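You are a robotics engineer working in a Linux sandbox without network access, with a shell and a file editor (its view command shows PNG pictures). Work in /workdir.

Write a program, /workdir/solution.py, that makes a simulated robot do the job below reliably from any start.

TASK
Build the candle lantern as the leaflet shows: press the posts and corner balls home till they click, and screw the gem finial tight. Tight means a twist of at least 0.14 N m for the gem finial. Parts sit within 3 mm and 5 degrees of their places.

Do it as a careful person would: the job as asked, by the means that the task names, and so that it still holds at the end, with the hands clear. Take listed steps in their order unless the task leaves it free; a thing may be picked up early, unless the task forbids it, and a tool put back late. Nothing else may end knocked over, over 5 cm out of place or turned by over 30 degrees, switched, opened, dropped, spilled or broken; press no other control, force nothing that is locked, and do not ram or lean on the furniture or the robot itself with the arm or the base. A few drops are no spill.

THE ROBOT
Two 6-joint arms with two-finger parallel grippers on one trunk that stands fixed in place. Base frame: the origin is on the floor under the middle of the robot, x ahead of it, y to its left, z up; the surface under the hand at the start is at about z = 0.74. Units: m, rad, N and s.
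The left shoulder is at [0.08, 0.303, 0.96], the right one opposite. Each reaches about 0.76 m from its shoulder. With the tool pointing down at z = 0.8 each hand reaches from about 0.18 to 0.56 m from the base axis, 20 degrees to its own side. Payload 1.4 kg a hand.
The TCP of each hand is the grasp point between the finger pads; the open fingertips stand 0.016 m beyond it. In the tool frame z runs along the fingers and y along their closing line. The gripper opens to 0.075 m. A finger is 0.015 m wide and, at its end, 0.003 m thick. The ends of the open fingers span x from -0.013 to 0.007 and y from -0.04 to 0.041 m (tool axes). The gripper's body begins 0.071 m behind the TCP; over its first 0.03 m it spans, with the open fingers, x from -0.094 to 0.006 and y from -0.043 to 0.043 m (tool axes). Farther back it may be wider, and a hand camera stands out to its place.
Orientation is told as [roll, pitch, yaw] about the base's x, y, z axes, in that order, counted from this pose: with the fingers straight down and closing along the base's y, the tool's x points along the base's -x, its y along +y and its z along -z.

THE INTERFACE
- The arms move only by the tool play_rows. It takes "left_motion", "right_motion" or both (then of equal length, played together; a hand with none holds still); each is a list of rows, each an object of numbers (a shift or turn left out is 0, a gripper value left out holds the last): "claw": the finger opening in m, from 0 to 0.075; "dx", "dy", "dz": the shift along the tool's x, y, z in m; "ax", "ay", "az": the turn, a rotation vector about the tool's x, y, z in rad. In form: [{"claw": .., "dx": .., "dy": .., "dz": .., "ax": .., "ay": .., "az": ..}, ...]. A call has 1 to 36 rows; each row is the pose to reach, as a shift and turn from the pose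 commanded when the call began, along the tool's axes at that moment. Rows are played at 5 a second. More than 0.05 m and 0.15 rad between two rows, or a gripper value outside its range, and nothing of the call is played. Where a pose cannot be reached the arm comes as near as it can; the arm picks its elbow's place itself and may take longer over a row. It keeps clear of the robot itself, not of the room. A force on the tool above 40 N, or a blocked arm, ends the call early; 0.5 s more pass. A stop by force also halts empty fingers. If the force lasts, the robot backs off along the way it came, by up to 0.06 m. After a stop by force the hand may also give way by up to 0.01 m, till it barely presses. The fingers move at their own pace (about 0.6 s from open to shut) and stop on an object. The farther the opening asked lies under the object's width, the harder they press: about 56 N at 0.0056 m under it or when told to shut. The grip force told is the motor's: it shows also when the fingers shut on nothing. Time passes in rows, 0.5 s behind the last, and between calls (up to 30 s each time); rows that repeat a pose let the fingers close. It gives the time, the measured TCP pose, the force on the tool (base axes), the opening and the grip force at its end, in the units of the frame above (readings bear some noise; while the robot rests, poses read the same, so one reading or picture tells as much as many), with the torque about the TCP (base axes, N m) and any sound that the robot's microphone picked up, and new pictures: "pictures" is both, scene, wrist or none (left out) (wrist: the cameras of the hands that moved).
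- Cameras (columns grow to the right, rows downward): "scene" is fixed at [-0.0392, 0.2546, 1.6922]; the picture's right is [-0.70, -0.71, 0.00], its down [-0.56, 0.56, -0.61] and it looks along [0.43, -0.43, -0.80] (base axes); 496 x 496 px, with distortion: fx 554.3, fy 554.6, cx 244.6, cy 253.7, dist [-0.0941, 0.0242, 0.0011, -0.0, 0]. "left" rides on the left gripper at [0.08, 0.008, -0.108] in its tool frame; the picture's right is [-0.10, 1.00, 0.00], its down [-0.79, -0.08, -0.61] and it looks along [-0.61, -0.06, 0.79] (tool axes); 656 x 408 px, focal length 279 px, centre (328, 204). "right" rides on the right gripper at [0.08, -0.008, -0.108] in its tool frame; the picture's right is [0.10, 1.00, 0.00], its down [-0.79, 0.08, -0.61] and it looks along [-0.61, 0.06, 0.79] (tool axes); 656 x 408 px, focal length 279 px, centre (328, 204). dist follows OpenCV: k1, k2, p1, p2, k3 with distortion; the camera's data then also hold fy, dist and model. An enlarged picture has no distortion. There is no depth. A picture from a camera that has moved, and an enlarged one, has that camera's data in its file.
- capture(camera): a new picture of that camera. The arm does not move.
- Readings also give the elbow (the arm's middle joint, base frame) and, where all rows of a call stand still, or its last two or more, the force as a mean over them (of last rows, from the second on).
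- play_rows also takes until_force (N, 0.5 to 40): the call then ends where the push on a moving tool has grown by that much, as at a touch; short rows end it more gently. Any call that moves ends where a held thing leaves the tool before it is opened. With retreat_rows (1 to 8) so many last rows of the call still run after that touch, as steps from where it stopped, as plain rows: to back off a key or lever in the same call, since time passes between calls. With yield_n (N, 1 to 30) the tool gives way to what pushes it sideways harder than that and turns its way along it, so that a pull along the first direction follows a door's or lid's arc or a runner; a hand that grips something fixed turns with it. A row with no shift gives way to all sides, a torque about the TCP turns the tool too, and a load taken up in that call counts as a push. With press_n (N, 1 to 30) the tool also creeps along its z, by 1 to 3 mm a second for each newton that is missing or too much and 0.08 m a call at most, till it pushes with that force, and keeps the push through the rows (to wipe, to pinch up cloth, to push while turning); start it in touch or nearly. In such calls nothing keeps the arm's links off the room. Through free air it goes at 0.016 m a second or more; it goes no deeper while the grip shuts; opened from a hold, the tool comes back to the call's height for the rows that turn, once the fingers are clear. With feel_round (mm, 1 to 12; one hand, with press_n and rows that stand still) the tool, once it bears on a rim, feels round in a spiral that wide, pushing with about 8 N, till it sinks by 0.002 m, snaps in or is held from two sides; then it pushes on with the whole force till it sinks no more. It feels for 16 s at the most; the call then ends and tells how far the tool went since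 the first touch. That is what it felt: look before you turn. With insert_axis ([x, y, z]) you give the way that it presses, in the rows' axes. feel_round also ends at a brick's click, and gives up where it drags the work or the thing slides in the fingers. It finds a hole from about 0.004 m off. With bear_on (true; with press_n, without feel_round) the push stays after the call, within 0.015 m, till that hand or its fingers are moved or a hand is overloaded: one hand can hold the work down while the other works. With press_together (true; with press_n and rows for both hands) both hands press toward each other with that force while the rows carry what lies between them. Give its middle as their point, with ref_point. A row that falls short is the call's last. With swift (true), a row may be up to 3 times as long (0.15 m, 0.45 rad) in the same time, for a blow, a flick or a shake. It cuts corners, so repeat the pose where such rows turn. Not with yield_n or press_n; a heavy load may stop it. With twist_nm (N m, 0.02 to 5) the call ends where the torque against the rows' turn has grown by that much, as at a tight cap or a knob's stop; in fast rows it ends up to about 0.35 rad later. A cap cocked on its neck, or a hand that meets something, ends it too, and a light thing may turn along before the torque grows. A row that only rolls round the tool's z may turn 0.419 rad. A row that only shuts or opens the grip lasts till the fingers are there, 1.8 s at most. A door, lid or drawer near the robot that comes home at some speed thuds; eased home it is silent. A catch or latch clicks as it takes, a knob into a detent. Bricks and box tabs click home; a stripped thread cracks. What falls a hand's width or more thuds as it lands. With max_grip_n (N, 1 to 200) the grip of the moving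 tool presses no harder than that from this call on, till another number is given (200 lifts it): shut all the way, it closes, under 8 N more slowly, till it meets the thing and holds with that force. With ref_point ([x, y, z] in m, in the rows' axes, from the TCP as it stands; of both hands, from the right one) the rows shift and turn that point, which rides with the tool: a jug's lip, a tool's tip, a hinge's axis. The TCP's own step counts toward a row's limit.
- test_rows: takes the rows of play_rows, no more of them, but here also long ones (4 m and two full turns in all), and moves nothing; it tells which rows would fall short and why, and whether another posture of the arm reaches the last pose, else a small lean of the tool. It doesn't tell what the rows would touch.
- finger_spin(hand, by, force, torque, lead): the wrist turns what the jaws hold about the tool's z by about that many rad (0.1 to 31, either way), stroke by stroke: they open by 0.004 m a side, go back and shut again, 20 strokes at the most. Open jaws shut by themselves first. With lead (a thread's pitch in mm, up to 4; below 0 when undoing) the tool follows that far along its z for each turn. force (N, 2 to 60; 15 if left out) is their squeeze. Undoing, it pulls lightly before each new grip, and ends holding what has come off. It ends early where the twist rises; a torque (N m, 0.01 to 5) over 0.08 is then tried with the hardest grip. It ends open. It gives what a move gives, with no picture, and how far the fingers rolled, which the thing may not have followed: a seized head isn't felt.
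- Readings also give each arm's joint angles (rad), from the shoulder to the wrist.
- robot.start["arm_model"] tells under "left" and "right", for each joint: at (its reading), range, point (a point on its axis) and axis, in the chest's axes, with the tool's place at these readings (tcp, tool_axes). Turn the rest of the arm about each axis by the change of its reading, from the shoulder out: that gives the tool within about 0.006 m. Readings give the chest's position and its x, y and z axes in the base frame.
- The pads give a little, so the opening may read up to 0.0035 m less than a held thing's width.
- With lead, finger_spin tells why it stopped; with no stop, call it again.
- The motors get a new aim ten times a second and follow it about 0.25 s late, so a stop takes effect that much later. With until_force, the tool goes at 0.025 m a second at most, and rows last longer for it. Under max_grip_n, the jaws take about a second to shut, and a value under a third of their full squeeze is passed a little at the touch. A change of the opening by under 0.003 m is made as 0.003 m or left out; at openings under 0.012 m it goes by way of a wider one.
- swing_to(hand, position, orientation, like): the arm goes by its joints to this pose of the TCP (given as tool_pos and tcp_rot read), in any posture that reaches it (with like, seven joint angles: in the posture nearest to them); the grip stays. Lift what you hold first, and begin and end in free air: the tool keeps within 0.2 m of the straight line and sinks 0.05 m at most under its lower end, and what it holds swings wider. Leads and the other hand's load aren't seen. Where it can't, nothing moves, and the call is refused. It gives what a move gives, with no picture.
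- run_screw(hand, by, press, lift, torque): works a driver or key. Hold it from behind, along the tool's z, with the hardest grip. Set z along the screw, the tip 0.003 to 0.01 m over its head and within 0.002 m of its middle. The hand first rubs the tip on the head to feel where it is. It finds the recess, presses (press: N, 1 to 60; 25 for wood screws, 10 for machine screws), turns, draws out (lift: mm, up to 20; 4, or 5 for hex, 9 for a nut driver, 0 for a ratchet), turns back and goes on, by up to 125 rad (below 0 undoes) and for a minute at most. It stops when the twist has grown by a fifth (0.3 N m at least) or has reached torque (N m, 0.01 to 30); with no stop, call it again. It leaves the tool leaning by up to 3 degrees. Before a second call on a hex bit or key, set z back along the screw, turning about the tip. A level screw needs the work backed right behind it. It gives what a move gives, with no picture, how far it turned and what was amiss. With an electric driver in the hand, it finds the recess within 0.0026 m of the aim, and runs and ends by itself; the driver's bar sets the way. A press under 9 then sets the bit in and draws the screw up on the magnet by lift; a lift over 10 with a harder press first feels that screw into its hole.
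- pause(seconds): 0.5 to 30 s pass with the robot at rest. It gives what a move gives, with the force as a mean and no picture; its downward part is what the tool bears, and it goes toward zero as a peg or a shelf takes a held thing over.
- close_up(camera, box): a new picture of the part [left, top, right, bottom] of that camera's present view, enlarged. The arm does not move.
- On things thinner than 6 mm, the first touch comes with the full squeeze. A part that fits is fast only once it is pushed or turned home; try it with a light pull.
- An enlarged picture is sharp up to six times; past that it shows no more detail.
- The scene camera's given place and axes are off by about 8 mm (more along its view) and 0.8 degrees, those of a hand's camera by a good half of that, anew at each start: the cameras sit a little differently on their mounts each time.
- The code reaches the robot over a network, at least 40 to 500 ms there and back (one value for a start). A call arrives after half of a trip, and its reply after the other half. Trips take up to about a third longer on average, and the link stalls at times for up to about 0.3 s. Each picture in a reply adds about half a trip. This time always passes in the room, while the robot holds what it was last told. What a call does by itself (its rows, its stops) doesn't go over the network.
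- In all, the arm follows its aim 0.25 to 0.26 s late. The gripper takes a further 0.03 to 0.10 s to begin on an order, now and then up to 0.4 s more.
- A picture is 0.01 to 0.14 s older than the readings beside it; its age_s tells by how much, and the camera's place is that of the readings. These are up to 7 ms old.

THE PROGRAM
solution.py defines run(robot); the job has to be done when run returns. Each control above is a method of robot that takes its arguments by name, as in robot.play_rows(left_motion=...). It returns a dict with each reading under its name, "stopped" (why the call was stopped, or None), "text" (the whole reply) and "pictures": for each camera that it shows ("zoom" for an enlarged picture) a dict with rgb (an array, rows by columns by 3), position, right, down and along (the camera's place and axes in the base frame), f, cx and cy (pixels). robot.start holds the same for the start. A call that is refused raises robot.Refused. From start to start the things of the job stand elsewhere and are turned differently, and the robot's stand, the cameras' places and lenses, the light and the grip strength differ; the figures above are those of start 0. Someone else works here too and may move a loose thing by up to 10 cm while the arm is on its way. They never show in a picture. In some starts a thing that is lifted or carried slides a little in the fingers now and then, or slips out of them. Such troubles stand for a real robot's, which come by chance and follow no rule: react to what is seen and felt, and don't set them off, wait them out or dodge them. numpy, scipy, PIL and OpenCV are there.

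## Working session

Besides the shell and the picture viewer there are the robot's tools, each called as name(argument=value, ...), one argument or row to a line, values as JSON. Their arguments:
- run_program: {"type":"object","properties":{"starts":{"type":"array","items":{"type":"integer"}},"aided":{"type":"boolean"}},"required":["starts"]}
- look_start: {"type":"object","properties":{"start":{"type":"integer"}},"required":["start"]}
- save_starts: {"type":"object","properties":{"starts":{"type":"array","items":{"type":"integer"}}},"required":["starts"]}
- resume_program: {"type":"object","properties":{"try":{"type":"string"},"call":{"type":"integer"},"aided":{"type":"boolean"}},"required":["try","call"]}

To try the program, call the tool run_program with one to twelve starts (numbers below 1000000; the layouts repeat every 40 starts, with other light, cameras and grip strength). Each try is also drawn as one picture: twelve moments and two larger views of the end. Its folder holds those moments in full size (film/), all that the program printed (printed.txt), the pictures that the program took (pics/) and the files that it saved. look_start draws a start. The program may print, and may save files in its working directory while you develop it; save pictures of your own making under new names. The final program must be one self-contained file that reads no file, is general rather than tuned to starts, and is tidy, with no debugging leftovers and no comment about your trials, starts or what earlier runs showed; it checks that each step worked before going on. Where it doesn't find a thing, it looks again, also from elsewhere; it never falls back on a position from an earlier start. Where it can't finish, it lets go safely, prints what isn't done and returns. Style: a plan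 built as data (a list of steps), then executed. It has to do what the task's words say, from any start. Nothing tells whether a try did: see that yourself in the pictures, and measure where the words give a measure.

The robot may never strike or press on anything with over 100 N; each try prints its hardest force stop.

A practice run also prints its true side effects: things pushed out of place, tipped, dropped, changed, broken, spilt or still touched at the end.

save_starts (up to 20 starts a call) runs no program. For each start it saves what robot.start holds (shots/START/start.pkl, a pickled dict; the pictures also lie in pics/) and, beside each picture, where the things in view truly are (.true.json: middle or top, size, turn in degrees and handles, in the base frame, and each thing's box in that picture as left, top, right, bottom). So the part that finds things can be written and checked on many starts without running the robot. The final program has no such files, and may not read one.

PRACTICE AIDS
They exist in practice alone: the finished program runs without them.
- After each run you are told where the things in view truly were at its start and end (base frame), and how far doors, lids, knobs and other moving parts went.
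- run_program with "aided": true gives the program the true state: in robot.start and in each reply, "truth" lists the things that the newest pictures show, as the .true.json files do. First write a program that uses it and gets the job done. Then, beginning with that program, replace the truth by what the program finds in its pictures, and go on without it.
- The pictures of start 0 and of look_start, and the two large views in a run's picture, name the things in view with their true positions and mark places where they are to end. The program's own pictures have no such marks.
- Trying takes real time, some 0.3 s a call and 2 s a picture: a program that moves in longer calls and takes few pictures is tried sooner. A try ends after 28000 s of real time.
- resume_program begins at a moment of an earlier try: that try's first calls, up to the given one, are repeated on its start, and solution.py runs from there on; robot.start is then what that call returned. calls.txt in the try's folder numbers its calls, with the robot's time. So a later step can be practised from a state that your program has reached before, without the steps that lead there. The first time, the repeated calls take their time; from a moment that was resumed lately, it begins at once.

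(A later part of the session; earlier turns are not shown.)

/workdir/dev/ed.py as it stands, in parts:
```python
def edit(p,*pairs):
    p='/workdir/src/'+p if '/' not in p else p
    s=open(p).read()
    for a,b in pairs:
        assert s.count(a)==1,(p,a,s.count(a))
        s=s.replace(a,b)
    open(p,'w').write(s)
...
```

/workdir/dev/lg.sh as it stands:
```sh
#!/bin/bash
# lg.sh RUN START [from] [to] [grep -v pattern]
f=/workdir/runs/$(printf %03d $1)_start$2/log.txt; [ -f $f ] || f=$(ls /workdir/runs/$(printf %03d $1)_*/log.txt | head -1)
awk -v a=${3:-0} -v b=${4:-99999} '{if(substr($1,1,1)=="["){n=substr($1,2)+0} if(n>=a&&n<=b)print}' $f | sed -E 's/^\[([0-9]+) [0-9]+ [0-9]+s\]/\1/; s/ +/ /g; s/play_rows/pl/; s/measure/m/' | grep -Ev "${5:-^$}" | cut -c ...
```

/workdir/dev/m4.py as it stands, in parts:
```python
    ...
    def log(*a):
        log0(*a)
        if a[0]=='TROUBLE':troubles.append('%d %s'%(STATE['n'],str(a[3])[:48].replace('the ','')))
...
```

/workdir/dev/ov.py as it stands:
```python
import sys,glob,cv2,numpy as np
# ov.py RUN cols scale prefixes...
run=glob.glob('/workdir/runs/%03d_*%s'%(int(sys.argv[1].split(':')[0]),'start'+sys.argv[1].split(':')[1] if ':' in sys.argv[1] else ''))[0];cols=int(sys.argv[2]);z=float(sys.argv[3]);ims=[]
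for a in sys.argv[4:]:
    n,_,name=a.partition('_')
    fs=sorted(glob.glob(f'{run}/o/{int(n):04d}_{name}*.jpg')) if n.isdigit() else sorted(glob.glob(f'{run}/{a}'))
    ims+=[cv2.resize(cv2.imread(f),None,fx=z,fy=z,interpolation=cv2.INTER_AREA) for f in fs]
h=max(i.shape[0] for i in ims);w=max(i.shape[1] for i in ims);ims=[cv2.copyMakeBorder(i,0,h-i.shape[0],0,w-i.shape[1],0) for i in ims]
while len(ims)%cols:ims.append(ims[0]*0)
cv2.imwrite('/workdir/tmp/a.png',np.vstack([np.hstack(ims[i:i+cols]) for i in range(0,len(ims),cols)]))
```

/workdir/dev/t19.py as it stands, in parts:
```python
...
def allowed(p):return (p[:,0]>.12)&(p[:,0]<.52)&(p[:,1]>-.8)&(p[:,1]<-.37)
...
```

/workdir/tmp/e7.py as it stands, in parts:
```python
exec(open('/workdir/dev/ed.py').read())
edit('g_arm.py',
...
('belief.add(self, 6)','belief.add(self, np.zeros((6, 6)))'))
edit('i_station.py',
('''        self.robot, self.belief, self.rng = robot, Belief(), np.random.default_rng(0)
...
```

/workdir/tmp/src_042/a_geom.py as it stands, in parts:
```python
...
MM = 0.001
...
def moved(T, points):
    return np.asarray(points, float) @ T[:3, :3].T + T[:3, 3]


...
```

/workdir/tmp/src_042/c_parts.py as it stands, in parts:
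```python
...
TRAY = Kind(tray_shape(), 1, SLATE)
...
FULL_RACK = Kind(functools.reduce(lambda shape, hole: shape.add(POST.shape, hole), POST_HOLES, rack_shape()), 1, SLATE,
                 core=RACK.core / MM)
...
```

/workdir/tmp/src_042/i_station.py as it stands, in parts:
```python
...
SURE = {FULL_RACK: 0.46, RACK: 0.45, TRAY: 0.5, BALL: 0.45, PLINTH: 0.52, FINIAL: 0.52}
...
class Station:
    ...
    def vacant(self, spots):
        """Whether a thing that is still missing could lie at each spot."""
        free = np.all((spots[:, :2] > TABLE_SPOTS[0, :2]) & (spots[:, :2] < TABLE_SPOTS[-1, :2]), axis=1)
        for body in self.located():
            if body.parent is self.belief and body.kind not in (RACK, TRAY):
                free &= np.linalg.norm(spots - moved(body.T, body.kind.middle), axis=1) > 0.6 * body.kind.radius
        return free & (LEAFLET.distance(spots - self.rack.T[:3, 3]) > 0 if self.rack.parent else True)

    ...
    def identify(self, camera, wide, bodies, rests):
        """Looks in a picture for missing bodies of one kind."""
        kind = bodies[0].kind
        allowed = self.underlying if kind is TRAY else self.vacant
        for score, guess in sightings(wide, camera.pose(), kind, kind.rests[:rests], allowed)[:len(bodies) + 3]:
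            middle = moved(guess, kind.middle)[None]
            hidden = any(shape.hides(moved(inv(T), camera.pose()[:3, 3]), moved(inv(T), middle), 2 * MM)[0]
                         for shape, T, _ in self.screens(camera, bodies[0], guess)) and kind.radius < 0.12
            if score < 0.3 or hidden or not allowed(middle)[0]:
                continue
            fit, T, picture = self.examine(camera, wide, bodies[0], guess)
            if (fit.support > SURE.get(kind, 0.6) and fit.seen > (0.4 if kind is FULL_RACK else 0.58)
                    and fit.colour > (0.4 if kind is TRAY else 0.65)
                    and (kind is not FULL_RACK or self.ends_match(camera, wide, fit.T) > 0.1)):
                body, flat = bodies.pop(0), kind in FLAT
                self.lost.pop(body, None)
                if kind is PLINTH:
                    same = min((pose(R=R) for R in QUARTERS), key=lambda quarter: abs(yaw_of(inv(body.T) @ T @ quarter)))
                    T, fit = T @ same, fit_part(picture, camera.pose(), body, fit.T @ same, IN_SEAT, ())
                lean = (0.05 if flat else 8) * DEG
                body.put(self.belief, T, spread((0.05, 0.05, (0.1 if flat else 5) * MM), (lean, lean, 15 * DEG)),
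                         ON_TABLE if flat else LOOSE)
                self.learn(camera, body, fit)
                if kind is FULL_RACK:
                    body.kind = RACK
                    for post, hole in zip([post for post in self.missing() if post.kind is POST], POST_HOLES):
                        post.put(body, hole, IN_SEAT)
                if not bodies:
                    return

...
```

```bash
cd /workdir; W=125 dev/lg.sh 42 88 1095 1160 'examine|FRONT|None| m . (right|left|plinth|rack|tray)' | head -60
```

```text
1095 pl r 1 [-0.72 0.03 1.32 0.14 -0.09 -0.21] F[-4. 1. 2.] T[-0.03 0.04 -0.01] w35.8 
1096 pl r 2 [0. 0. 0. 0. 0. 0.] F[-1. 0. 1.] T[-0.04 0. 0.01] w21.3 
1097 pl r 6 [ 17.49 -0.06 -30.13 -0.09 0. 0.08] F[-1. 0. -0.] T[-0.03 -0.03 -0.01] w21.3 
1098 m r ball 2 True sup 0.76 seen 0.60 surp 2 moved [ 0.5 1.5 0.4 0.5 0. -0.1] z4.5
1099 m r ball 2 True sup 0.72 seen 0.60 surp 0 moved [ 0. 0. 0.1 0.1 0.1 -0.1] z4.5
1099 PLACE costs [1000000.49 1000000.49 1000000.49]
1099 REGRASP direct 1000000.5 down 1000006.3 over 22.9 [-0.2 0.39 -0.9 ]
1101 pl r 24 [ 457.29 -305.47 -52.64 -74. 57.35 -114.15] F[1. 1. 0.] T[-0.03 0.08 -0.03] w21.3 
1102 m r ball 2 True sup 0.79 seen 0.59 surp 0 moved [-0.2 -0.3 -0.2 0.1 0.4 -0. ] z4.5
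1103 pl l 16 [ 233.03 -290.48 -78.83 57.59 52.72 -16.53] F[-3. -4. -1.] T[0.11 0.02 0.08] w35.6 
1104 m l ball 2 True sup 0.72 seen 0.61 surp 3 moved [ -1.1 -1.6 -3.7 35.1 -36.4 -24.7] z4.5
1106 pl l 1 [ 2.28 5.39 2.03 -0.86 0.8 -0.08] F[-1. -2. 1.] T[0.09 0.05 0.03] w35.6 
1106 TROUBLE near left ball : the ball 2 lies otherwise than it seemed
1107 m r ball 2 True sup 0.79 seen 0.62 surp 0 moved [-0. -0. -0. 0. -0. -0.] z4.5
1107 PLACE costs [2.38 2.42 3.2 ]
1108 pl l 16 [-144.36 64.88 -344.61 -57.15 -53.15 16.02] F[-2. -2. -1.] T[-0.04 -0.06 0.04] w35.6 
1110 pl r 33 [ 79.7 -93.16 -68.32 -3.29 136.07 -112.52] F[0. 2. 2.] T[-0.01 0.06 0. ] w21.3 
1111 m r ball 2 True sup 0.71 seen 0.64 surp 1 moved [ 0.1 -0. -0.3 -0. -0. 0.2] z4.5
1112 m r frame True sup 0.95 seen 0.58 surp 1 moved [-1. -1. -1. -0.1 0.1 -0. ] z1.9
1112 ALIGN [-0.32 0.9 24.66 0.89 -0.45 0.23] doubt 0.31
1113 pl r 4 [-9.69 2.68 16.01 -1.22 -0.38 -0.37] F[ 1. -0. 1.] T[0. 0.07 0.01] w21.3 
1114 pl r 4 [ 0.19 1.23 0.04 0.1 -0.03 0.3 ] F[0. 2. 1.] T[-0.02 0.04 0.03] w21.3 
1115 pl r 4 [ 0.53 -0.01 0.31 0.22 0.05 0.39] F[1. 4. 2.] T[-0.06 0.08 0.07] w21.3 
1116 pl r 4 [-0.07 -0.84 0.02 -0.1 -0.22 -0.16] F[-0. 1. 2.] T[0.01 0.03 0. ] w21.3 
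1117 m r ball 2 True sup 0.73 seen 0.64 surp 0 moved [-0.1 -0. -0.3 -0. -0. 0.1] z4.5
1118 m r frame True sup 0.94 seen 0.53 surp 1 moved [ 0.7 -1.3 -0.3 -0.1 0. -0.2] z1.8
1118 ALIGN [-0.18 0.4 6.53 0.03 -0.17 0.09] doubt 0.28
1119 pl r 4 [-7.54 2.31 13.49 -0.33 -0.14 0.01] F[-2. -1. 2.] T[-0.01 0.1 0.03] w21.3 
1119 DOWN [ 0.19 0.57 0.54 0.48 -0.34 0.12]
1120 m r ball 2 True sup 0.60 seen 0.64 surp 0 moved [ 0. 0. -0. -0. -0. -0.] z4.5
1121 m r frame True sup 0.94 seen 0.49 surp 1 moved [ 0.6 -0.5 -0.2 -0. 0. -0.1] z1.8
1121 IN [-0.19 0.15 1.05 0.28 -0.34 0.11]
1122 pl r 2 [0. 0. 0. 0. 0. 0.] F[ 0. -2. 1.] T[0. 0. 0.] w30.5 
1123 pl r 5 [ 10.12 -1.3 -33.99 0.28 0.1 0.01] F[ 0. -0. -1.] T[ 0.04 0.01 -0.02] w30.5 
1124 m r frame True sup 0.91 seen 0.56 surp 1 moved [-1.1 0.8 -0. 0. 0. 0.2] z2.0
1125 m r ball 2 True sup 0.80 seen 0.86 surp 0 moved [-0.1 -0.4 0.1 0. -0. 0. ] z4.5
1125 SEATED [True] [-0.12 -0.34 0.05 -0. 0. 0. ]
1126 pl r 34 [ 60.4 638. -90.78 -56.37 35.01 209.68] F[ 1. -1. 1.] T[-0.02 0.02 0.05] w30.5 
1128 pl l 28 [ 306.71 -357.42 50.59 -0.63 -2.72 186.4 ] F[-3. 3. -1.] T[-0.03 -0.04 0.04] w5.0 
1129 m l frame True sup 0.91 seen 0.59 surp 1 moved [ 1.2 0.1 0.7 -0. -0.2 -0.1] z2.0
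1130 m l ball 2 True sup 0.76 seen 0.93 surp 3 moved [-0.3 -0.2 0.7 -0. -0. 0.1] z4.5
1131 pl l 4 [ 0.4 4.29 13.98 -0.1 0.1 0.5 ] F[-2. 2. 0.] T[0.04 0.01 0.05] w5.0 
1132 pl l 4 [ 0.57 -0.59 -0. -0.06 0.1 -0.4 ] F[ 1. -1. 1.] T[0.05 0. 0. ] w5.0 
1133 m l frame True sup 0.91 seen 0.59 surp 1 moved [ 0.5 0.7 -0.1 0. -0.1 0.1] z1.8
1134 m l ball 2 True sup 0.75 seen 0.78 surp 0 moved [-0. -0. 0.1 -0. -0. 0. ] z4.5
1135 pl l 3 [ 0.97 -0.24 11.51 -0.06 0.13 -0.38] F[-0. -0. 1.] T[0.03 0.03 0. ] w5.0 
1136 pl l 4 [ 0.65 -0.57 0.03 0.42 -0.06 0.05] F[0. 1. 0.] T[0.03 0.01 0. ] w5.0 
1137 pl l 3 [-0.54 0.03 9.53 0.08 -0.07 0.05] F[ 1. -2. 4.] T[0.01 0.1 0.02] w5.3 
1138 pl l 13 [ 0.04 -1.38 -2.19 0.34 -0.17 -0.05] F[-4. 2. 0.] T[-0.01 -0.05 0.04] w5.3 {'heard': 'snap'}
1138 POKED 20 [0.42 1.6 0.61] True
1139 pl l 6 [ 1.79 0.46 -31.39 -0.07 0.18 0.23] F[ 1. -2. -2.] T[-0.05 -0.05 -0.1 ] w5.0 
1140 pl l 2 [0. 0. 0. 0. 0. 0.] F[-0. -0. -1.] T[-0.04 -0.01 -0.04] w14.0 
1140 CHECKPOINT near right ball
1141 pl l 28 [ 263.89 -391.75 -58. 0.57 1.25 -186.78] F[-1. -1. -2.] T[ 0.03 0.01 -0.03] w14.0 
1142 FETCH ball 3 right cost 1.8 tilt 6 [-0.52 1.93 11.5 ] slant 0
1143 pl r 14 [ 10.56 372.91 192.52 -3.17 5.86 23.54] F[-4. 1. 1.] T[-0.03 0.02 0.04] w36.4 
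1144 m r ball 3 False sup 0.04 seen 0.94 surp -1 moved [ 0. 0. 0. 0. -0. 0.] z4.5
1146 pl r 1 [ 3.72 0.52 2.91 0.11 0.03 -0.35] F[0. 0. 0.] T[-0.01 0. 0.02] w36.4 
1146 TROUBLE near right ball : the ball 3 is not where it should be
1148 pl r 8 [ -3.72 -130.44 -179.73 2.45 -3.95 -25.51] F[ 7. -1. 2.] T[ 0.02 -0.02 -0.09] w14.3 
```

```bash
cd /workdir && W=125 dev/lg.sh 42 88 1146 1165 'FRONT|None| pl | m . (right|left|plinth|rack|tray)' | head -20; echo; W=125 dev/lg.sh 42 88 1250 1285 'FRONT|None| pl | m . (right|left|plinth|rack|tray)' | head -20; echo; grep -E "examine (ball|finial)" runs/042_start88/log.txt | awk '$0~/sup 0.[6-9]/' | cut -c1-120; grep FETCH runs/042_start88/log.txt | cut -c1-100| tail -9
```

```text
1146 TROUBLE near right ball : the ball 3 is not where it should be
1150 m r ball 3 False sup 0.10 seen 0.94 surp -1 moved [ 0. 0. 0. 0. 0. -0.] z4.5
1151 CUTS 0.8027277238238663 [np.float64(0.8699592218114759), np.float64(0.6181991279414422)]
1151 CUTS 0.8059550214729032 [np.float64(0.860664536282511), np.float64(0.7141645530402454)]
1151 examine ball 3 sup 0.81 seen 0.80 col 0.97 [ 0.47 -0.41 0.75] tilt 13/0
1152 FETCH ball 3 right cost 1.8 tilt 2 [-0.52 -1.93 11.5 ] slant 0
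1154 m r ball 3 True sup 0.73 seen 0.96 surp 3 moved [ -0.9 2.8 1.5 -16.1 -107.2 -5.9] z4.5
1156 TROUBLE near right ball : the ball 3 lies otherwise than it seemed
1157 FETCH ball 3 right cost 8.9 tilt 48 [8.96 0. 7.48] slant 0
1159 m r ball 3 True sup 0.83 seen 0.93 surp 0 moved [-0.6 -0.2 -0.5 0. 0.1 -0. ] z4.5
1163 m r ball 3 True sup 0.82 seen 0.93 surp 0 moved [ 0.2 0.4 0.4 -0. -0. 0. ] z4.5

1250 m r finial True sup 0.77 seen 0.89 surp 0 moved [ 0. -0. 0. -0. -0.1 0. ] z4.5
1254 DOWN [-0.51 4.51 6.58 1.49 1.09 -1.06]
1257 m r finial False sup 0.21 seen 0.93 surp -1 moved [-0. -0. 0. 0. -0. -0.] z4.5
1257 TROUBLE gem finial on its stud : the finial is not where it should be
1261 m r finial False sup 0.29 seen 0.95 surp -1 moved [ 0. 0. 0. -0. 0. -0.] z4.5
1262 examine finial sup 0.81 seen 0.94 col 0.97 [ 0.34 -0.11 0.75] tilt 47/47
1264 FETCH finial left cost 3.9 tilt 18 [-5.3 -5.3 17.91] slant 0
1267 m l finial True sup 0.82 seen 0.95 surp 1 moved [-0.7 -0.9 -0.1 -0. -0.3 -0.1] z4.5
1270 m l finial True sup 0.81 seen 0.95 surp 0 moved [ 0.4 0.4 0.1 0. -0.1 0.1] z4.5
1276 m l finial True sup 0.77 seen 0.83 surp 0 moved [ 0.6 0.3 0.4 0.3 -0.6 0. ] z4.5
1277 m l finial True sup 0.77 seen 0.83 surp 0 moved [ 0. 0. 0.1 0. 0. -0. ] z4.5
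1277 PLACE costs [1.56 1.61 1.64]
1280 m l finial True sup 0.74 seen 0.82 surp 0 moved [ 0.1 -0. -0. -0. -0.1 0. ] z4.5
1281 m l roof True sup 0.79 seen 0.69 surp 3 moved [ 0. 2.2 -0.3 0. -0. 0.3] z2.6
1281 ALIGN [-0.08 -3.98 20.85 -0.71 0.31 -0.19] doubt 0.62

[45 48 21s]   examine ball 1 sup 0.71 seen 0.86 col 1.00 [ 0.42 -0.16  0.75] tilt 6/0
[46 48 22s]   examine ball 2 sup 0.60 seen 0.87 col 1.00 [ 0.5  -0.32  0.75] tilt 7/0
[47 48 22s]   examine ball 3 sup 0.68 seen 0.72 col 1.00 [ 0.45 -0.3   0.75] tilt 8/8
[71 94 37s]   examine ball 4 sup 0.71 seen 0.74 col 0.90 [ 0.48 -0.4   0.74] tilt 10/0
[101 122 49s]   examine ball 1 sup 0.89 seen 0.90 col 1.00 [ 0.43 -0.16  0.76] tilt 7/0
[117 145 62s]   examine finial sup 0.78 seen 0.95 col 0.70 [ 0.34 -0.33  0.75] tilt 29/47
[118 145 63s]   examine ball 2 sup 0.67 seen 0.95 col 1.00 [ 0.51 -0.31  0.75] tilt 30/0
[119 145 63s]   examine ball 3 sup 0.78 seen 0.46 col 0.73 [ 0.46 -0.3   0.75] tilt 0/0
[124 159 65s]   examine ball 3 sup 0.92 seen 0.61 col 1.00 [ 0.51 -0.3   0.75] tilt 6/0
[125 159 65s]   examine ball 4 sup 0.88 seen 0.73 col 1.00 [ 0.46 -0.29  0.75] tilt 4/0
[1151 1253 256s]   examine ball 3 sup 0.81 seen 0.80 col 0.97 [ 0.47 -0.41  0.75] tilt 13/0
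[1262 1389 276s]   examine finial sup 0.81 seen 0.94 col 0.97 [ 0.34 -0.11  0.75] tilt 47/47
[913 915 204s] FETCH ball 1 right cost 4.0 tilt 7 [-1.71  2.22 11.33] slant 0
[1003 1047 227s] FETCH ball 4 right cost 3.1 tilt 16 [-1.68 -6.28  9.69] slant 0
[1086 1160 243s] FETCH ball 2 right cost 4.0 tilt 29 [-2.17  2.65 11.16] slant 0
[1142 1246 253s] FETCH ball 3 right cost 1.8 tilt 6 [-0.52  1.93 11.5 ] slant 0
[1152 1253 256s] FETCH ball 3 right cost 1.8 tilt 2 [-0.52 -1.93 11.5 ] slant 0
[1157 1261 257s] FETCH ball 3 right cost 8.9 tilt 48 [8.96 0.   7.48] slant 0
[1206 1329 264s] FETCH roof right cost 1.5 tilt 24 [-5.89  0.   39.32] slant 0
[1233 1355 270s] FETCH finial right cost 9.2 tilt 11 [-1.58 -1.58 20.95] slant 0
[1264 1396 276s] FETCH finial left cost 3.9 tilt 18 [-5.3  -5.3  17.91] slant 0
```

```bash
cd /workdir && W=125 dev/lg.sh 42 88 1240 1257 'FRONT|None| m . (right|left|plinth|rack|tray)' | head -30; python dev/ov.py 42:88 3 0.7 1243 1250 1257 1262
```

```text
1240 pl r 4 [ 2.31 2.24 27.65 0.06 0.52 -0.26] F[ 3. -0. -1.] T[0.06 0.07 0.03] w40.3 
1241 pl r 1 [-2.01 -0.74 0.23 -0.02 -0.63 0.06] F[ 0. 1. -0.] T[ 0. 0.03 -0.01] w40.3 
1242 pl r 1 [-0.91 1.69 -1.97 -0.16 -0.01 -0.32] F[1. 0. 0.] T[-0.01 -0.01 -0.04] w40.3 
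1243 pl r 1 [-0.58 0.86 -1.72 -0.13 -0.03 0.15] F[ 0. 0. -1.] T[0.04 0.01 0.01] w40.3 
1244 pl r 2 [0. 0. 0. 0. 0. 0.] F[-0. 0. 0.] T[ 0.01 -0.01 0.03] w26.9 
1245 pl r 6 [ -2.08 -7.07 -34.58 -0.16 0.03 -0.01] F[-0. -0. -1.] T[-0.02 -0.04 0.01] w26.9 
1246 m r finial True sup 0.76 seen 0.89 surp 2 moved [ 0.7 0.4 1.3 -0.9 -0.3 0.3] z4.5
1247 m r finial True sup 0.75 seen 0.89 surp 0 moved [-0. -0. 0.1 -0.1 -0. 0. ] z4.5
1247 PLACE costs [1000000.42 1000000.42 1000000.42]
1247 REGRASP direct 1000000.4 down 7.9 over 20.9 [ 0.41 0.01 -0.91]
1249 pl r 11 [-88.32 190.29 -26.87 -20.93 29.45 47.21] F[-7. -2. 0.] T[-0.08 -0.07 0.04] w26.9 
1250 m r finial True sup 0.77 seen 0.89 surp 0 moved [ 0. -0. 0. -0. -0.1 0. ] z4.5
1251 pl r 3 [-3.67 -1.48 19.87 0.25 0.69 0.19] F[-2. -1. 1.] T[-0.05 0. 0.01] w26.9 
1252 pl r 5 [-8.65 -1.65 22.52 -0.16 0.42 0.24] F[-2. -1. 7.] T[-0.11 -0.09 0.04] w26.9 
1253 pl r 4 [-0.75 -0.04 1.84 0. 0. 0. ] F[ 1. -1. 7.] T[-0.12 -0.03 0.04] w26.9 
1254 pl r 13 [ 7.47 2.92 -13.32 -0.66 1.28 0.39] F[-2. -1. 2.] T[-0.06 -0.05 0.02] w26.9 
1254 DOWN [-0.51 4.51 6.58 1.49 1.09 -1.06]
1255 pl r 2 [0. 0. 0. 0. 0. 0.] F[-1. -0. 1.] T[-0.01 -0.01 -0.02] w35.0 
1256 pl r 6 [ 8.84 0.77 -39.11 -0.21 0.63 0.29] F[-0. -0. -1.] T[-0.01 -0.01 -0.01] w35.0 
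1257 m r finial False sup 0.21 seen 0.93 surp -1 moved [-0. -0. 0. 0. -0. -0.] z4.5
1257 TROUBLE gem finial on its stud : the finial is not where it should be
```

View /workdir/tmp/a.png

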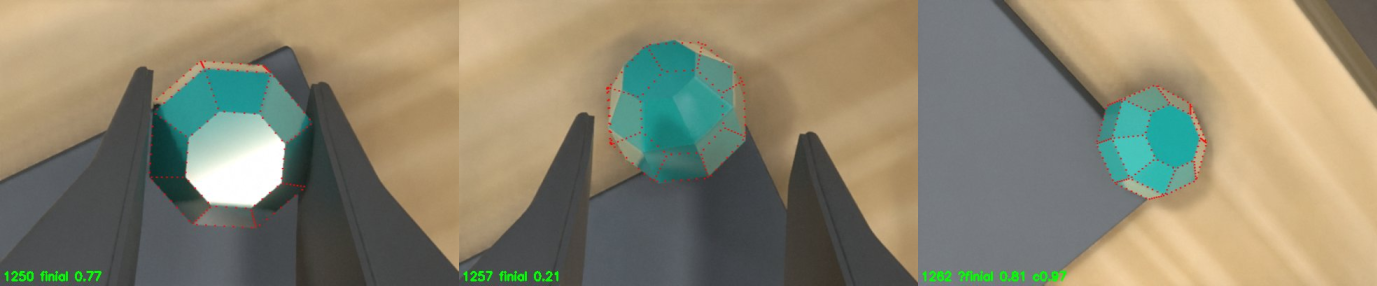

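```bash
cd /workdir && grep -E " tray" runs/042_start88/log.txt | cut -c1-130 | tail -12; grep -n "def stands" -A26 src/j_grasps.py; for d in runs/03[678]_* runs/042_*; do if ! tail -40 $d/log.txt | grep -q "tray room"; then echo "no tray: $d"; fi; done
```

```text
[64 84 32s]   measure l tray True sup 0.64 seen 0.42 surp 18 moved [ 4.5 -1.   1.1 -0.2 -0.1  0.1] z1.0
[69 94 35s]   measure r tray None sup 0.61 seen 0.35 surp -1 moved [-0.  0.  0. -0. -0.  0.] z1.0
[74 102 38s]   measure r tray True sup 0.91 seen 0.24 surp 17 moved [  1.4 -12.3   1.6   0.   -0.   -0.5] z1.0
[119 145 63s]   examine tray sup 0.82 seen 0.50 col 0.60 [ 0.5  -0.22  0.76] tilt 0/0
[125 159 65s]   examine tray sup 0.68 seen 0.26 col 0.70 [ 0.5  -0.23  0.76] tilt 0/0
[133 172 66s]   examine tray sup 0.56 seen 0.45 col 0.64 [ 0.47 -0.23  0.75] tilt 1/0
[136 175 67s]   examine tray sup 0.53 seen 0.14 col 0.80 [ 0.49 -0.23  0.76] tilt 0/0
[136 175 67s]   examine tray sup 0.43 seen 0.04 col 0.70 [ 0.54 -0.36  0.76] tilt 0/0
[139 178 67s]   examine tray sup 0.79 seen 0.40 col 0.57 [ 0.49 -0.23  0.75] tilt 0/0
[147 193 69s]   examine tray sup 0.78 seen 0.53 col 0.67 [ 0.49 -0.24  0.76] tilt 1/0
[151 203 69s]   examine tray sup 0.66 seen 0.53 col 0.63 [ 0.43 -0.24  0.75] tilt 1/0
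[151 203 69s]   examine tray sup 0.18 seen 0.23 col 0.67 [ 0.5  -0.12  0.75] tilt 0/0
97:def stands(room, arms, front, kind, attitude):
98-    """A few poses on level, free ground, within easy reach, for a part that is turned like attitude."""
99-    T = pose(R=attitude[:3, :3]) @ pose(-kind.middle)
100-    points = moved(T, kind.corners)
101-    radius = np.linalg.norm(points[:, :2], axis=1).max()
102-    disc = np.array([turn(UP * 2.4 * k) @ X * radius * math.sqrt(k / 80) for k in range(81)])
103-    spots = TABLE_SPOTS[TABLE_SPOTS[:, 0] > max(front + radius + 0.03, 0.24)] * (1, 1, 0)
104-    ground = room.heights(spots[:, None] + disc)
105-    spots[:, 2] = ground[:, 0, 0] - points[:, 2].min()
106-    level = (ground[..., 4].max(1) - ground[..., 0].min(1) < MM) & (ground[:, 0, 0] < TABLE + MAT + MM)
107-    costs = sum(((np.linalg.norm((spots - arm.chain.base)[:, :2], axis=1) - 0.32) / 0.12) ** 2 for arm in arms)
108-    costs, found = costs + 30 * (ground[..., -1].max(1) - ground[:, 0, 0]) + NEVER * ~level, []
109-    while len(found) < 4 and costs.min() < NEVER:
110-        found.append(pose(spots[costs.argmin()]) @ T)
111-        costs += NEVER * (np.linalg.norm(spots - spots[costs.argmin()], axis=1) < 0.07)
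112-    return found
113-
114-
115-def pokes(room, arm, top):
116-    """Choices for pressing down on a point with the tips of the empty fingers."""
117-    ways = itertools.product(np.arange(24) * 15 * DEG, np.arange(-3, 4) * 10 * DEG)
118-    tools = np.array([tool_pose(top, yaw, tilt) @ pose(-FINGERTIP) for yaw, tilt in ways])
119-    costs = room.costs(arm.chain, raised(tools, 5 * MM), spheres_at(TIPS), [lifted(0.03)]) + 3 * steepness(tools)
120-    return [Choice(cost, arm, [raised(T, 0.03), T], None) for cost, T in zip(costs, tools)]
121-
122-
123-def strokes(room, arm, part):
no tray: runs/037_start40
no tray: runs/038_start65
no tray: runs/038_start82
no tray: runs/042_start88
```

```bash
cd /workdir && cat > tmp/t8.py <<'E'
import glob,re,numpy as np
rows=[]
for d in sorted(glob.glob('runs/03[2-8]_start*')+glob.glob('runs/04*_start*')):
    try: t=open(d+'/log.txt').read()
    except: continue
    m=re.findall(r'tray room \[([^\]]*)\]',t)
    p=np.array(m[-1].split(),float)[:2] if m else None
    for s,se,c,q in re.findall(r'examine tray sup ([\d.]+) seen ([\d.]+) col ([\d.]+) \[([^\]]*)\]',t):
        q=np.array(q.split(),float)[:2]*1e3
        if float(s)>0.5 and .3<float(se)<=.58 and float(c)>.4: rows.append((float(s),float(se),float(c),-1 if p is None else np.linalg.norm(q-p),d[5:],q))
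print(' | '.join('%.2f %.2f %.0f'%(r[0],r[1],r[3])+(' %s %s'%(r[4][4:],r[5].astype(int)) if r[3]<0 else '') for r in sorted(rows,key=lambda r:-r[0])))
E
python tmp/t8.py
```

```text
0.89 0.45 30 | 0.87 0.45 7 | 0.86 0.49 30 | 0.85 0.35 44 | 0.85 0.40 13 | 0.85 0.51 31 | 0.84 0.55 -1 start40 [ 410 -470] | 0.83 0.46 3 | 0.83 0.52 1 | 0.83 0.38 11 | 0.82 0.41 3 | 0.82 0.39 11 | 0.82 0.47 10 | 0.82 0.50 -1 start40 [ 410 -470] | 0.82 0.35 16 | 0.82 0.50 -1 start88 [ 500 -220] | 0.81 0.44 38 | 0.81 0.52 1 | 0.81 0.47 38 | 0.80 0.36 6 | 0.80 0.47 16 | 0.80 0.49 4 | 0.80 0.48 20 | 0.80 0.37 -1 start82 [ 460 -380] | 0.80 0.48 18 | 0.79 0.55 2 | 0.79 0.42 10 | 0.79 0.53 3 | 0.79 0.36 -1 start65 [ 500 -230] | 0.79 0.46 40 | 0.79 0.40 -1 start88 [ 490 -230] | 0.78 0.34 18 | 0.78 0.57 3 | 0.78 0.45 25 | 0.78 0.43 6 | 0.78 0.53 -1 start88 [ 490 -240] | 0.77 0.51 8 | 0.77 0.40 4 | 0.77 0.43 4 | 0.77 0.58 34 | 0.77 0.31 6 | 0.77 0.58 -1 start40 [ 410 -470] | 0.77 0.43 8 | 0.77 0.33 -1 start65 [ 510 -230] | 0.77 0.50 5 | 0.77 0.58 8 | 0.77 0.52 -1 start82 [ 450 -380] | 0.77 0.51 3 | 0.76 0.43 3 | 0.76 0.54 -1 start40 [ 410 -480] | 0.76 0.38 3 | 0.76 0.42 60 | 0.75 0.53 9 | 0.75 0.52 6 | 0.75 0.57 6 | 0.75 0.39 5 | 0.75 0.43 -1 start82 [ 450 -370] | 0.74 0.52 -1 start40 [ 410 -480] | 0.74 0.43 7 | 0.73 0.44 12 | 0.73 0.53 50 | 0.73 0.47 3 | 0.72 0.49 15 | 0.72 0.56 1 | 0.71 0.46 4 | 0.71 0.32 19 | 0.71 0.51 -1 start40 [ 410 -470] | 0.70 0.49 11 | 0.70 0.48 3 | 0.70 0.45 8 | 0.70 0.54 14 | 0.69 0.51 8 | 0.69 0.34 5 | 0.69 0.52 4 | 0.69 0.57 -1 start82 [ 490 -380] | 0.68 0.56 7 | 0.68 0.44 4 | 0.68 0.50 8 | 0.68 0.44 -1 start82 [ 480 -380] | 0.67 0.34 41 | 0.66 0.45 7 | 0.66 0.38 20 | 0.66 0.48 3 | 0.66 0.35 -1 start82 [ 450 -380] | 0.66 0.53 -1 start88 [ 430 -240] | 0.66 0.57 3 | 0.65 0.36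 3 | 0.64 0.49 48 | 0.63 0.56 38 | 0.63 0.47 9 | 0.63 0.42 26 | 0.63 0.44 11 | 0.63 0.37 64 | 0.63 0.44 -1 start82 [ 450 -380] | 0.62 0.37 56 | 0.60 0.32 12 | 0.59 0.57 1 | 0.58 0.48 7 | 0.56 0.56 9 | 0.56 0.45 -1 start88 [ 470 -230] | 0.55 0.33 127 | 0.54 0.35 -1 start65 [ 520 -230] | 0.54 0.33 3
```

```bash
cd /workdir && cat > tmp/e8.py <<'E'
exec(open('/workdir/dev/ed.py').read())
edit('i_station.py',
('''                free &= np.linalg.norm(spots - moved(body.T, body.kind.middle), axis=1) > 0.6 * body.kind.radius
''','''                free &= np.linalg.norm(spots - moved(body.T, body.kind.middle), axis=1) > max(0.6 * body.kind.radius, 18 * MM)
'''),
('''            if (fit.support > SURE.get(kind, 0.6) and fit.seen > (0.4 if kind is FULL_RACK else 0.58)
                    and fit.colour > (0.4 if kind is TRAY else 0.65)
''','''            enough = 0.4 if kind is FULL_RACK or kind is TRAY and fit.support > 0.74 else 0.58
            if (fit.support > SURE.get(kind, 0.6) and fit.seen > enough and fit.colour > (0.4 if kind is TRAY else 0.65)
                    and allowed(moved(fit.T, kind.middle)[None])[0]
'''))
E
python tmp/e8.py; W=125 dev/lg.sh 38 82 640 672 'FRONT|None| m . (right|left|plinth|tray)|examine' | head -40
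```

```text
640 m r rack True sup 0.85 seen 0.32 surp 2 moved [-1.7 -1.1 -0.1 -0.2 0.2 -0. ] z1.0
641 m r pane 2 True sup 0.70 seen 0.64 surp 1 moved [ 0.3 0.5 -0.1 0. -2. -0. ] z2.2
643 pl r 2 [ 0.55 -1.75 15.38 1.87 0.55 -0.95] F[-8. -6. -0.] T[-0.02 -0.01 0.04] w14.6 
644 m r pane 2 True sup 0.74 seen 0.65 surp 0 moved [-0.6 0.3 -0.7 -0.1 0.1 0. ] z2.0
646 pl r 8 [-0.03 2.95 56.21 -0.16 -0.25 -0.27] F[-10. -12. 1.] T[ 0.1 -0.02 0.09] w14.6 
647 pl r 1 [ 0.98 2.3 0.76 -0.31 -0.07 0.38] F[-0. -0. -1.] T[-0.06 -0.04 -0.04] w14.6 
648 pl r 1 [ 2.26 1.97 -0.54 -0.18 0.28 0.11] F[ 0. -1. 0.] T[0. 0. 0.02] w14.6 
649 pl r 1 [-1.36 -0.23 -1.18 0.03 -0.09 -0.24] F[ 2. 0. -2.] T[ 0.03 -0.03 0.08] w14.6 
650 pl r 7 [ -3.07 -8.37 -73.33 -1.08 -0.13 1.12] F[5. 6. 1.] T[-0.09 -0.04 -0.01] w14.6 
650 TROUBLE right lattice pane : the fingers do not get round the pane 2
651 FETCH pane 2 right cost 9.1 tilt 48 [-5.8 0. 88.53] slant 0
652 pl r 3 [ 2.86 -4.8 -15.55 -3.78 -0.33 -1.32] F[-9. -6. -1.] T[-0.01 -0.1 -0.06] w14.6 
653 m r rack True sup 0.85 seen 0.34 surp 2 moved [ 0.8 -1.6 0. -0.1 0. -0.2] z1.0
654 m r pane 2 True sup 0.67 seen 0.64 surp 1 moved [ 0.2 1.4 -0.2 0. -1.8 -0.1] z2.3
656 pl r 3 [ 2.12 2.8 16.74 1.39 0.36 -1.01] F[6. 5. 2.] T[-0.04 0.07 0.05] w14.6 
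657 pl r 1 [-0.25 2.43 -0.07 0.04 0.6 0. ] F[-8. -6. -2.] T[0.09 0.03 0. ] w14.6 
658 pl r 1 [-1.04 -0.02 1.06 0.38 -0.37 -0.19] F[0. 0. 1.] T[0.01 0.04 0.02] w14.6 
659 m r pane 2 False sup 0.22 seen 0.68 surp -1 moved [ 0. 0. 0. -0. 0. 0.] z2.2
661 pl r 2 [ 1.78 -4.78 -14.11 -1.21 -0.15 1.31] F[-4. -1. -3.] T[ 0.04 -0.02 -0.07] w14.6 
661 TROUBLE right lattice pane : the pane 2 is not where it should be
662 pl r 27 [ 343.21 238.96 -598.29 59.98 26.57 131.63] F[ 2. -2. 1.] T[ 0.02 -0.03 0.02] w14.6 
664 pl l 11 [ 79.8 -289.97 19.66 0.62 -2.09 53.09] F[-5. 1. -1.] T[-0.04 0.01 -0.01] w9.9 
665 m l rack True sup 0.70 seen 0.65 surp 4 moved [ 2.3 -0.7 0.6 -0. -0.2 0.2] z1.0
666 m l pane 2 True sup 0.63 seen 0.74 surp 8 moved [ 1. -1.8 -0.1 0.3 -0.4 0.3] z4.5
667 pl l 11 [179.18 238.36 -26.31 -1.36 1.98 -52.73] F[4. 5. 3.] T[-0.01 -0.01 -0.02] w9.9 
668 FETCH pane 2 right cost 10.7 tilt 48 [ 8.2 0. 78.53] slant 0
669 pl r 27 [ 386.6 622.2 106.17 -59.6 -28.65 -132.32] F[-6. -6. 1.] T[-0.04 0.04 0.04] w14.6 
670 m r rack True sup 0.83 seen 0.38 surp 3 moved [-2.1 0.8 0.1 -0.1 0.1 0. ] z1.0
671 m r pane 2 True sup 0.63 seen 0.68 surp 1 moved [ 0.4 -0.2 -0. -0. -0. -0.2] z2.1
```

```bash
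cd /workdir && P='FRONT|None| m . (right|left|plinth|rack|tray)| pl '; W=120 dev/lg.sh 38 67 1122 1140 "$P" | head -14; echo; W=120 dev/lg.sh 38 67 1200 1216 "$P" | head; echo;  W=120 dev/lg.sh 38 65 1100 1122 "$P" | head -24; echo; W=120 dev/lg.sh 42 89 1020 1045 "$P" | head -16; grep CHECKPOINT runs/038_start64/log.txt | awk '{print $1,$2,$3,$5,$6,$7}' | tr '\n' ';'
```

```text
1124 POKED 20 [ 0.65 0.63 -0.31] True
1126 CHECKPOINT roof
1127 FETCH roof right cost 0.9 tilt 12 [ 0. 4.04 40.37] slant 0
1129 m r roof False sup 0.14 seen 0.82 surp -1 moved [ 0. 0. 0. 0. -0. -0.] z3.1
1131 TROUBLE roof : the roof is not where it should be
1135 m r roof False sup 0.24 seen 0.92 surp -1 moved [ 0. -0. -0. 0. -0. -0.] z4.5
1136 examine roof sup 0.91 seen 0.92 col 0.57 [ 0.47 -0.37 0.77] tilt 0/0
1137 examine roof sup 0.25 seen 0.89 col 0.97 [ 0.51 -0.2 0.77] tilt 3/0
1138 examine roof sup 0.19 seen 0.89 col 1.00 [ 0.53 -0.53 0.78] tilt 1/0
1139 examine roof sup 0.21 seen 0.92 col 1.00 [ 0.41 -0.54 0.77] tilt 7/0

1201 m r finial True sup 0.85 seen 0.83 surp 0 moved [ 0. 0. 0. 0. -0. -0.] z4.5
1204 DOWN [-1.19 -0.31 0.78 -0.06 0.18 0.06]
1207 m r finial False sup 0.24 seen 0.93 surp -1 moved [-0. -0. 0. -0. 0. 0.] z4.5
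1207 TROUBLE gem finial on its stud : the finial is not where it should be
1211 m r finial False sup 0.18 seen 0.94 surp -1 moved [ 0. 0. -0. 0. 0. 0.] z4.5
1212 examine finial sup 0.83 seen 0.95 col 0.83 [ 0.27 -0.6 0.75] tilt 0/0
1213 FETCH finial right cost 1.5 tilt 0 [ 1.41 1.41 21. ] slant 0
1215 m r finial True sup 0.86 seen 0.94 surp 1 moved [-1.3 -0.3 0. 0. 0. -0.2] z4.5

1103 m r ball 1 True sup 0.72 seen 0.65 surp 0 moved [-0.1 0. -0.1 -0. -0. -0. ] z4.5
1104 m r frame True sup 0.90 seen 0.51 surp 0 moved [ 0.3 -0.2 0.2 0. -0. -0.1] z1.8
1105 m l frame True sup 0.82 seen 0.78 surp 1 moved [-1.1 -0.9 -0.6 0. 0.2 -0.1] z2.6
1106 ALIGN [-0.44 -0.52 14.36 0.28 -0.58 0.37] doubt 0.44
1108 m r ball 1 True sup 0.61 seen 0.65 surp 0 moved [-0.2 0. -0.3 -0. -0. 0. ] z4.5
1109 m r frame True sup 0.93 seen 0.50 surp 0 moved [ 0.2 -0.4 -0.1 -0. -0. -0.1] z1.8
1110 m l frame True sup 0.81 seen 0.71 surp 0 moved [-0. -0.2 0. 0. 0. -0. ] z2.6
1111 m l ball 1 False sup 0.20 seen 0.12 surp -1 moved [-0. -0. 0. -0. -0. 0.] z4.5
1112 ALIGN [-0.98 -1.98 7.12 -0.13 -0.35 0.16] doubt 6.02
1113 TROUBLE near left ball : no camera shows the seat for the ball 1
1114 m r ball 1 True sup 0.64 seen 0.65 surp 0 moved [ 0.1 -0. 0.1 0. 0. -0. ] z4.5
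1114 PLACE costs [ 4.78 1000000.05 1000000.05]
1118 m r ball 1 True sup 0.77 seen 0.65 surp 0 moved [-0. -0.2 -0.1 0. -0. 0. ] z4.5
1120 m l ball 1 True sup 0.74 seen 0.75 surp 5 moved [-2.1 -2. 2.9 0.3 -0.4 -0.1] z4.5
1120 INSPECT [ 0.15 -0.02 -0.99]
1121 m r ball 1 True sup 0.73 seen 0.66 surp 0 moved [ 0. -0. -0. -0. 0. -0.] z4.5
1121 PLACE costs [ 4.91 1000000.05 1000000.05]

1020 DOWN [ 1.13 -0.63 1.19 0.29 -0.08 -0.21]
1021 PUSHED 12 [ 0.43 -0.03 1.13 0.87 -0.1 -0.49] False
1022 PUSHED 20 [ 0.56 -1.06 -0.16 1. 0.3 -0.69] True
1023 m r ball 3 True sup 0.70 seen 0.35 surp 0 moved [-0. 0. 0. 0. 0. -0.] z4.5
1024 m r frame True sup 0.80 seen 0.56 surp 2 moved [ 0.8 -0.4 0.3 0.1 -0.1 -0. ] z2.6
1024 IN [ 0.07 0.06 0.07 0.97 0.37 -0.67]
1027 m r frame True sup 0.84 seen 0.66 surp 1 moved [ 0.1 -0.3 -0.1 -0. 0.1 0. ] z2.9
1028 m r ball 3 True sup 0.81 seen 0.86 surp 2 moved [ 0. 0.5 0.4 -0. -0. 0. ] z4.5
1028 SEATED [True] [0.01 0.26 0.42 0. 0. 0. ]
1028 CHECKPOINT near right ball
1029 FETCH ball 4 right cost 2.7 tilt 0 [-1.73 -1. 11.5 ] slant 0
1031 m r ball 4 False sup 0.11 seen 0.93 surp -1 moved [ 0. 0. 0. -0. -0. 0.] z4.5
1033 TROUBLE near right ball : the ball 4 is not where it should be
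1037 m r ball 4 False sup 0.10 seen 0.94 surp -1 moved [ 0. 0. -0. -0. -0. 0.] z4.5
1041 m r ball 4 False sup 0.10 seen 0.94 surp -1 moved [ 0. 0. 0. 0. 0. -0.] z4.5
1042 examine ball 4 sup 0.83 seen 0.94 col 1.00 [ 0.2 -0.36 0.75] tilt 0/0
[4 5 1s] arms calibrated ;[72 154 45s] plinth within reach;[95 200 49s] cup in the;[126 242 53s] candle in the;[157 290 59s] far left post;[193 350 64s] far right post;[225 397 69s] near left post;[261 452 75s] near right post;[308 527 81s] mirror pane at;[390 631 99s] left lattice pane;[476 746 115s] right lattice pane;[572 868 131s] front lattice pane;[826 1191 185s] top frame ;[886 1276 197s] far left ball;[941 1385 206s] far right ball;[988 1478 215s] near left ball;[1082 1656 237s] near right ball;[1174 1841 263s] roof  ;[1208 1892 269s] gem finial on;[1247 1952 274s] gem finial screwed;[1449 2361 304s] end  ;
```

```bash
cd /workdir && python - <<'E'
exec(open('/workdir/dev/ed.py').read())
edit('i_station.py',
('''            if (fit.support > SURE.get(kind, 0.6) and fit.seen > enough and fit.colour > (0.4 if kind is TRAY else 0.65)
                    and allowed(moved(fit.T, kind.middle)[None])[0]
''','''            if (fit.support > SURE.get(kind, 0.6) and fit.seen > enough and allowed(moved(fit.T, kind.middle)[None])[0]
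                    and fit.colour > (0.4 if kind is TRAY or fit.support > 0.84 else 0.65)
'''))
E
W=110 dev/lg.sh 38 64 572 826 ' m . | pl |examine' | head -50
```

```text
572 SEATED [True, True] [ 0.19 -0. -1.48 8.06 3.76 -0.4 ]
572 CHECKPOINT front lattice pane
574 FETCH pane 3 left cost 10.0 tilt 48 [ 5.8 -0. 88.53] slant -5
591 PLACE costs [ 4.86 1000001.63]
593 LOOKOUTS 796 [3.89 4.51 4.53 4.58]
604 ALIGN [ 8.5 -6.38 26.55 0.04 0.18 1.03] doubt 0.49
614 ALIGN [ 1.37 -0.35 3.97 0.49 -0.07 0.32] doubt 0.43
623 ALIGN [-1.09 0.31 5.3 0.52 0.16 -0.04] doubt 0.41
634 ALIGN [-0.76 -1.11 9.06 -0.21 -0.25 -0.34] doubt 0.40
640 DOWN [ 2.02 -2.8 99.7 -1.36 -0.52 0.23]
657 ALIGN [ 0.07 1.77 12.61 -0.07 -0.17 -0.01] doubt 0.40
669 ALIGN [ 0.23 1.31 2.76 0.15 0.07 -0.03] doubt 0.40
681 ALIGN [ 0.37 0.44 3.49 -0.1 0.17 0.13] doubt 0.39
683 DOWN [ -0.81 0.06 100.17 -0.31 0.12 0.04]
700 ALIGN [ 0.28 0.46 13.44 -0.17 0.08 0.12] doubt 0.39
709 ALIGN [ 0.02 0.46 8.78 -0.06 0.14 0.07] doubt 0.38
711 DOWN [-0.63 0.35 99.65 -0.11 -0.07 -0.14]
728 ALIGN [-0.5 0.1 8.71 -0.03 0.03 -0.12] doubt 0.38
739 ALIGN [ 0.28 0.74 3.74 0.27 -0.06 -0.17] doubt 0.38
741 DOWN [ 0.87 -1.86 101.57 -1.05 -0.47 -0.12]
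758 ALIGN [ 1.08 2.41 12.13 -0.14 0.05 -0.08] doubt 0.38
768 ALIGN [1.11 1.01 5.25 0.18 0.27 0.27] doubt 0.37
780 ALIGN [-0.69 0.09 5.02 0.11 0.1 -0. ] doubt 0.37
781 DOWN [-2.53 -1.89 88.13 -0.28 -0.11 -0.2 ]
792 DOWN [-7.26 7.72 46.46 2. 0.94 -0.89]
802 DOWN [-0.98 -2.12 21.04 -0.33 -0.24 -0.34]
812 DOWN [-1.58 -1.81 1.38 -0.58 -0.4 -0.56]
820 IN [-1.06 -1.32 2.44 -0.92 0.02 -0.68]
826 SEATED [True, True] [0.43 0.05 0.13 0.16 0.05 1.09]
826 CHECKPOINT top frame
```

```bash
cd /workdir && W=110 dev/lg.sh 38 64 562 572 ' pl ' | head -14;  W=110 dev/lg.sh 38 64 672 692 | head -26; python dev/ov.py 38:64 3 0.75 572 676 677 678 679 680
```

```text
562 m r post 4 True sup 0.80 seen 0.35 surp 0 moved [ 0.1 -0. 0.3 0. -0. -0. ] z1.5
563 m l plinth None sup 0.90 seen 0.07 surp -1 moved [ 0. 0. 0. 0. -0. -0.] z2.6
564 m l post 2 True sup 0.58 seen 0.23 surp 1 moved [ 0.2 0.1 0.1 -0. 0. 0. ] z3.4
565 m l post 4 True sup 0.67 seen 0.38 surp 1 moved [-0. 0. -0.1 0. 0. 0.1] z3.9
566 m l pane 2 None sup 0.73 seen 0.10 surp -1 moved [ 0. 0. 0. 0. -0. -0.] z2.5
566 IN [ 0.59 -0.3 0.51 -0.09 0.04 -0.01]
569 m r plinth None sup 0.96 seen 0.01 surp -1 moved [ 0. 0. 0. 0. 0. -0.] z1.7
570 m r pane 2 True sup 0.88 seen 0.28 surp 0 moved [0.4 0. 0.3 0.3 0.1 0. ] z2.6
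571 m l plinth None sup 0.89 seen 0.07 surp -1 moved [ 0. 0. 0. -0. 0. -0.] z2.6
572 m l pane 2 True sup 0.90 seen 0.26 surp 14 moved [ 9. -0.7 -1.8 7.9 3.4 2.8] z2.5
572 SEATED [True, True] [ 0.19 -0. -1.48 8.06 3.76 -0.4 ]
572 CHECKPOINT front lattice pane
672 pl l 4 [-0.2 0.91 0.27 -0.15 -0.05 -0.12] F[ 3. -8. 2.] T[0.1 0.01 0.01] w2.1 
673 pl l 4 [ 0.3 -0.49 -0.28 0.36 -0.12 0.19] F[ 4. -7. 2.] T[ 0.07 0.02 -0.02] w2.1 
674 m l pane 3 True sup 0.72 seen 0.58 surp 2 moved [ 0.1 -0.8 -0.1 -0.3 -0. -0.3] z1.7
675 m l plinth None sup 0.00 seen 0.00 surp -1 moved [ 0. 0. -0. 0. 0. -0.] z1.4
676 m l post 3 None sup 0.00 seen 0.00 surp -1 moved [ 0. 0. 0. -0. 0. -0.] z4.5
677 m l post 4 True sup 0.72 seen 0.36 surp 1 moved [-0.3 0.4 0.1 0. 0.1 0.1] z3.9
678 m r plinth True sup 0.82 seen 0.41 surp 0 moved [ 0. 0. 0.1 0. -0. -0. ] z3.0
679 m r post 3 True sup 0.79 seen 0.73 surp 0 moved [ 0. -0. 0. -0. -0. 0.] z4.5
680 m r post 4 True sup 0.69 seen 0.77 surp 1 moved [-0.1 -0.1 0. -0. 0. -0. ] z4.5
681 m r pane 3 True sup 0.59 seen 0.84 surp 2 moved [-0.1 0.8 0.2 0.3 0.1 0.3] z3.0
681 ALIGN [ 0.37 0.44 3.49 -0.1 0.17 0.13] doubt 0.39
682 pl l 3 [ 9.02 -0.49 8.43 -0.01 0.09 0.19] F[ 2. -4. 6.] T[0.14 0.09 0.02] w2.1 
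683 pl l 13 [-4.53 -0.4 -6.82 -0.03 -0.04 -0.19] F[-3. 8. -1.] T[-0.01 -0.02 0.02] w2.1 
683 DOWN [ -0.81 0.06 100.17 -0.31 0.12 0.04]
684 m l pane 3 True sup 0.74 seen 0.58 surp 2 moved [ 0.2 -0.7 -0.1 -0.3 -0.1 -0.2] z1.7
685 m l plinth None sup 0.00 seen 0.00 surp -1 moved [-0. 0. 0. 0. 0. -0.] z1.4
686 m l post 3 None sup 0.00 seen 0.00 surp -1 moved [0. 0. 0. 0. 0. 0.] z4.5
687 m l post 4 True sup 0.72 seen 0.35 surp 1 moved [-0.9 -0.2 0.2 -0. 0. 0. ] z3.9
688 m r plinth True sup 0.82 seen 0.41 surp 0 moved [ 0. -0.1 0. -0. -0. -0. ] z3.0
689 m r post 3 True sup 0.80 seen 0.72 surp 0 moved [ 0. -0.1 -0. -0. -0. 0. ] z4.5
690 m r post 4 True sup 0.69 seen 0.77 surp 1 moved [-0. -0.2 0. -0. 0. -0. ] z4.5
691 m r pane 3 True sup 0.59 seen 0.84 surp 2 moved [-0. 0.7 0.3 0.4 0.1 0.2] z3.0
692 pl l 2 [-10.59 0.4 -7.67 0.06 -0.07 0.15] F[-3. 5. -2.] T[-0.07 -0.01 -0.02] w2.1 
```

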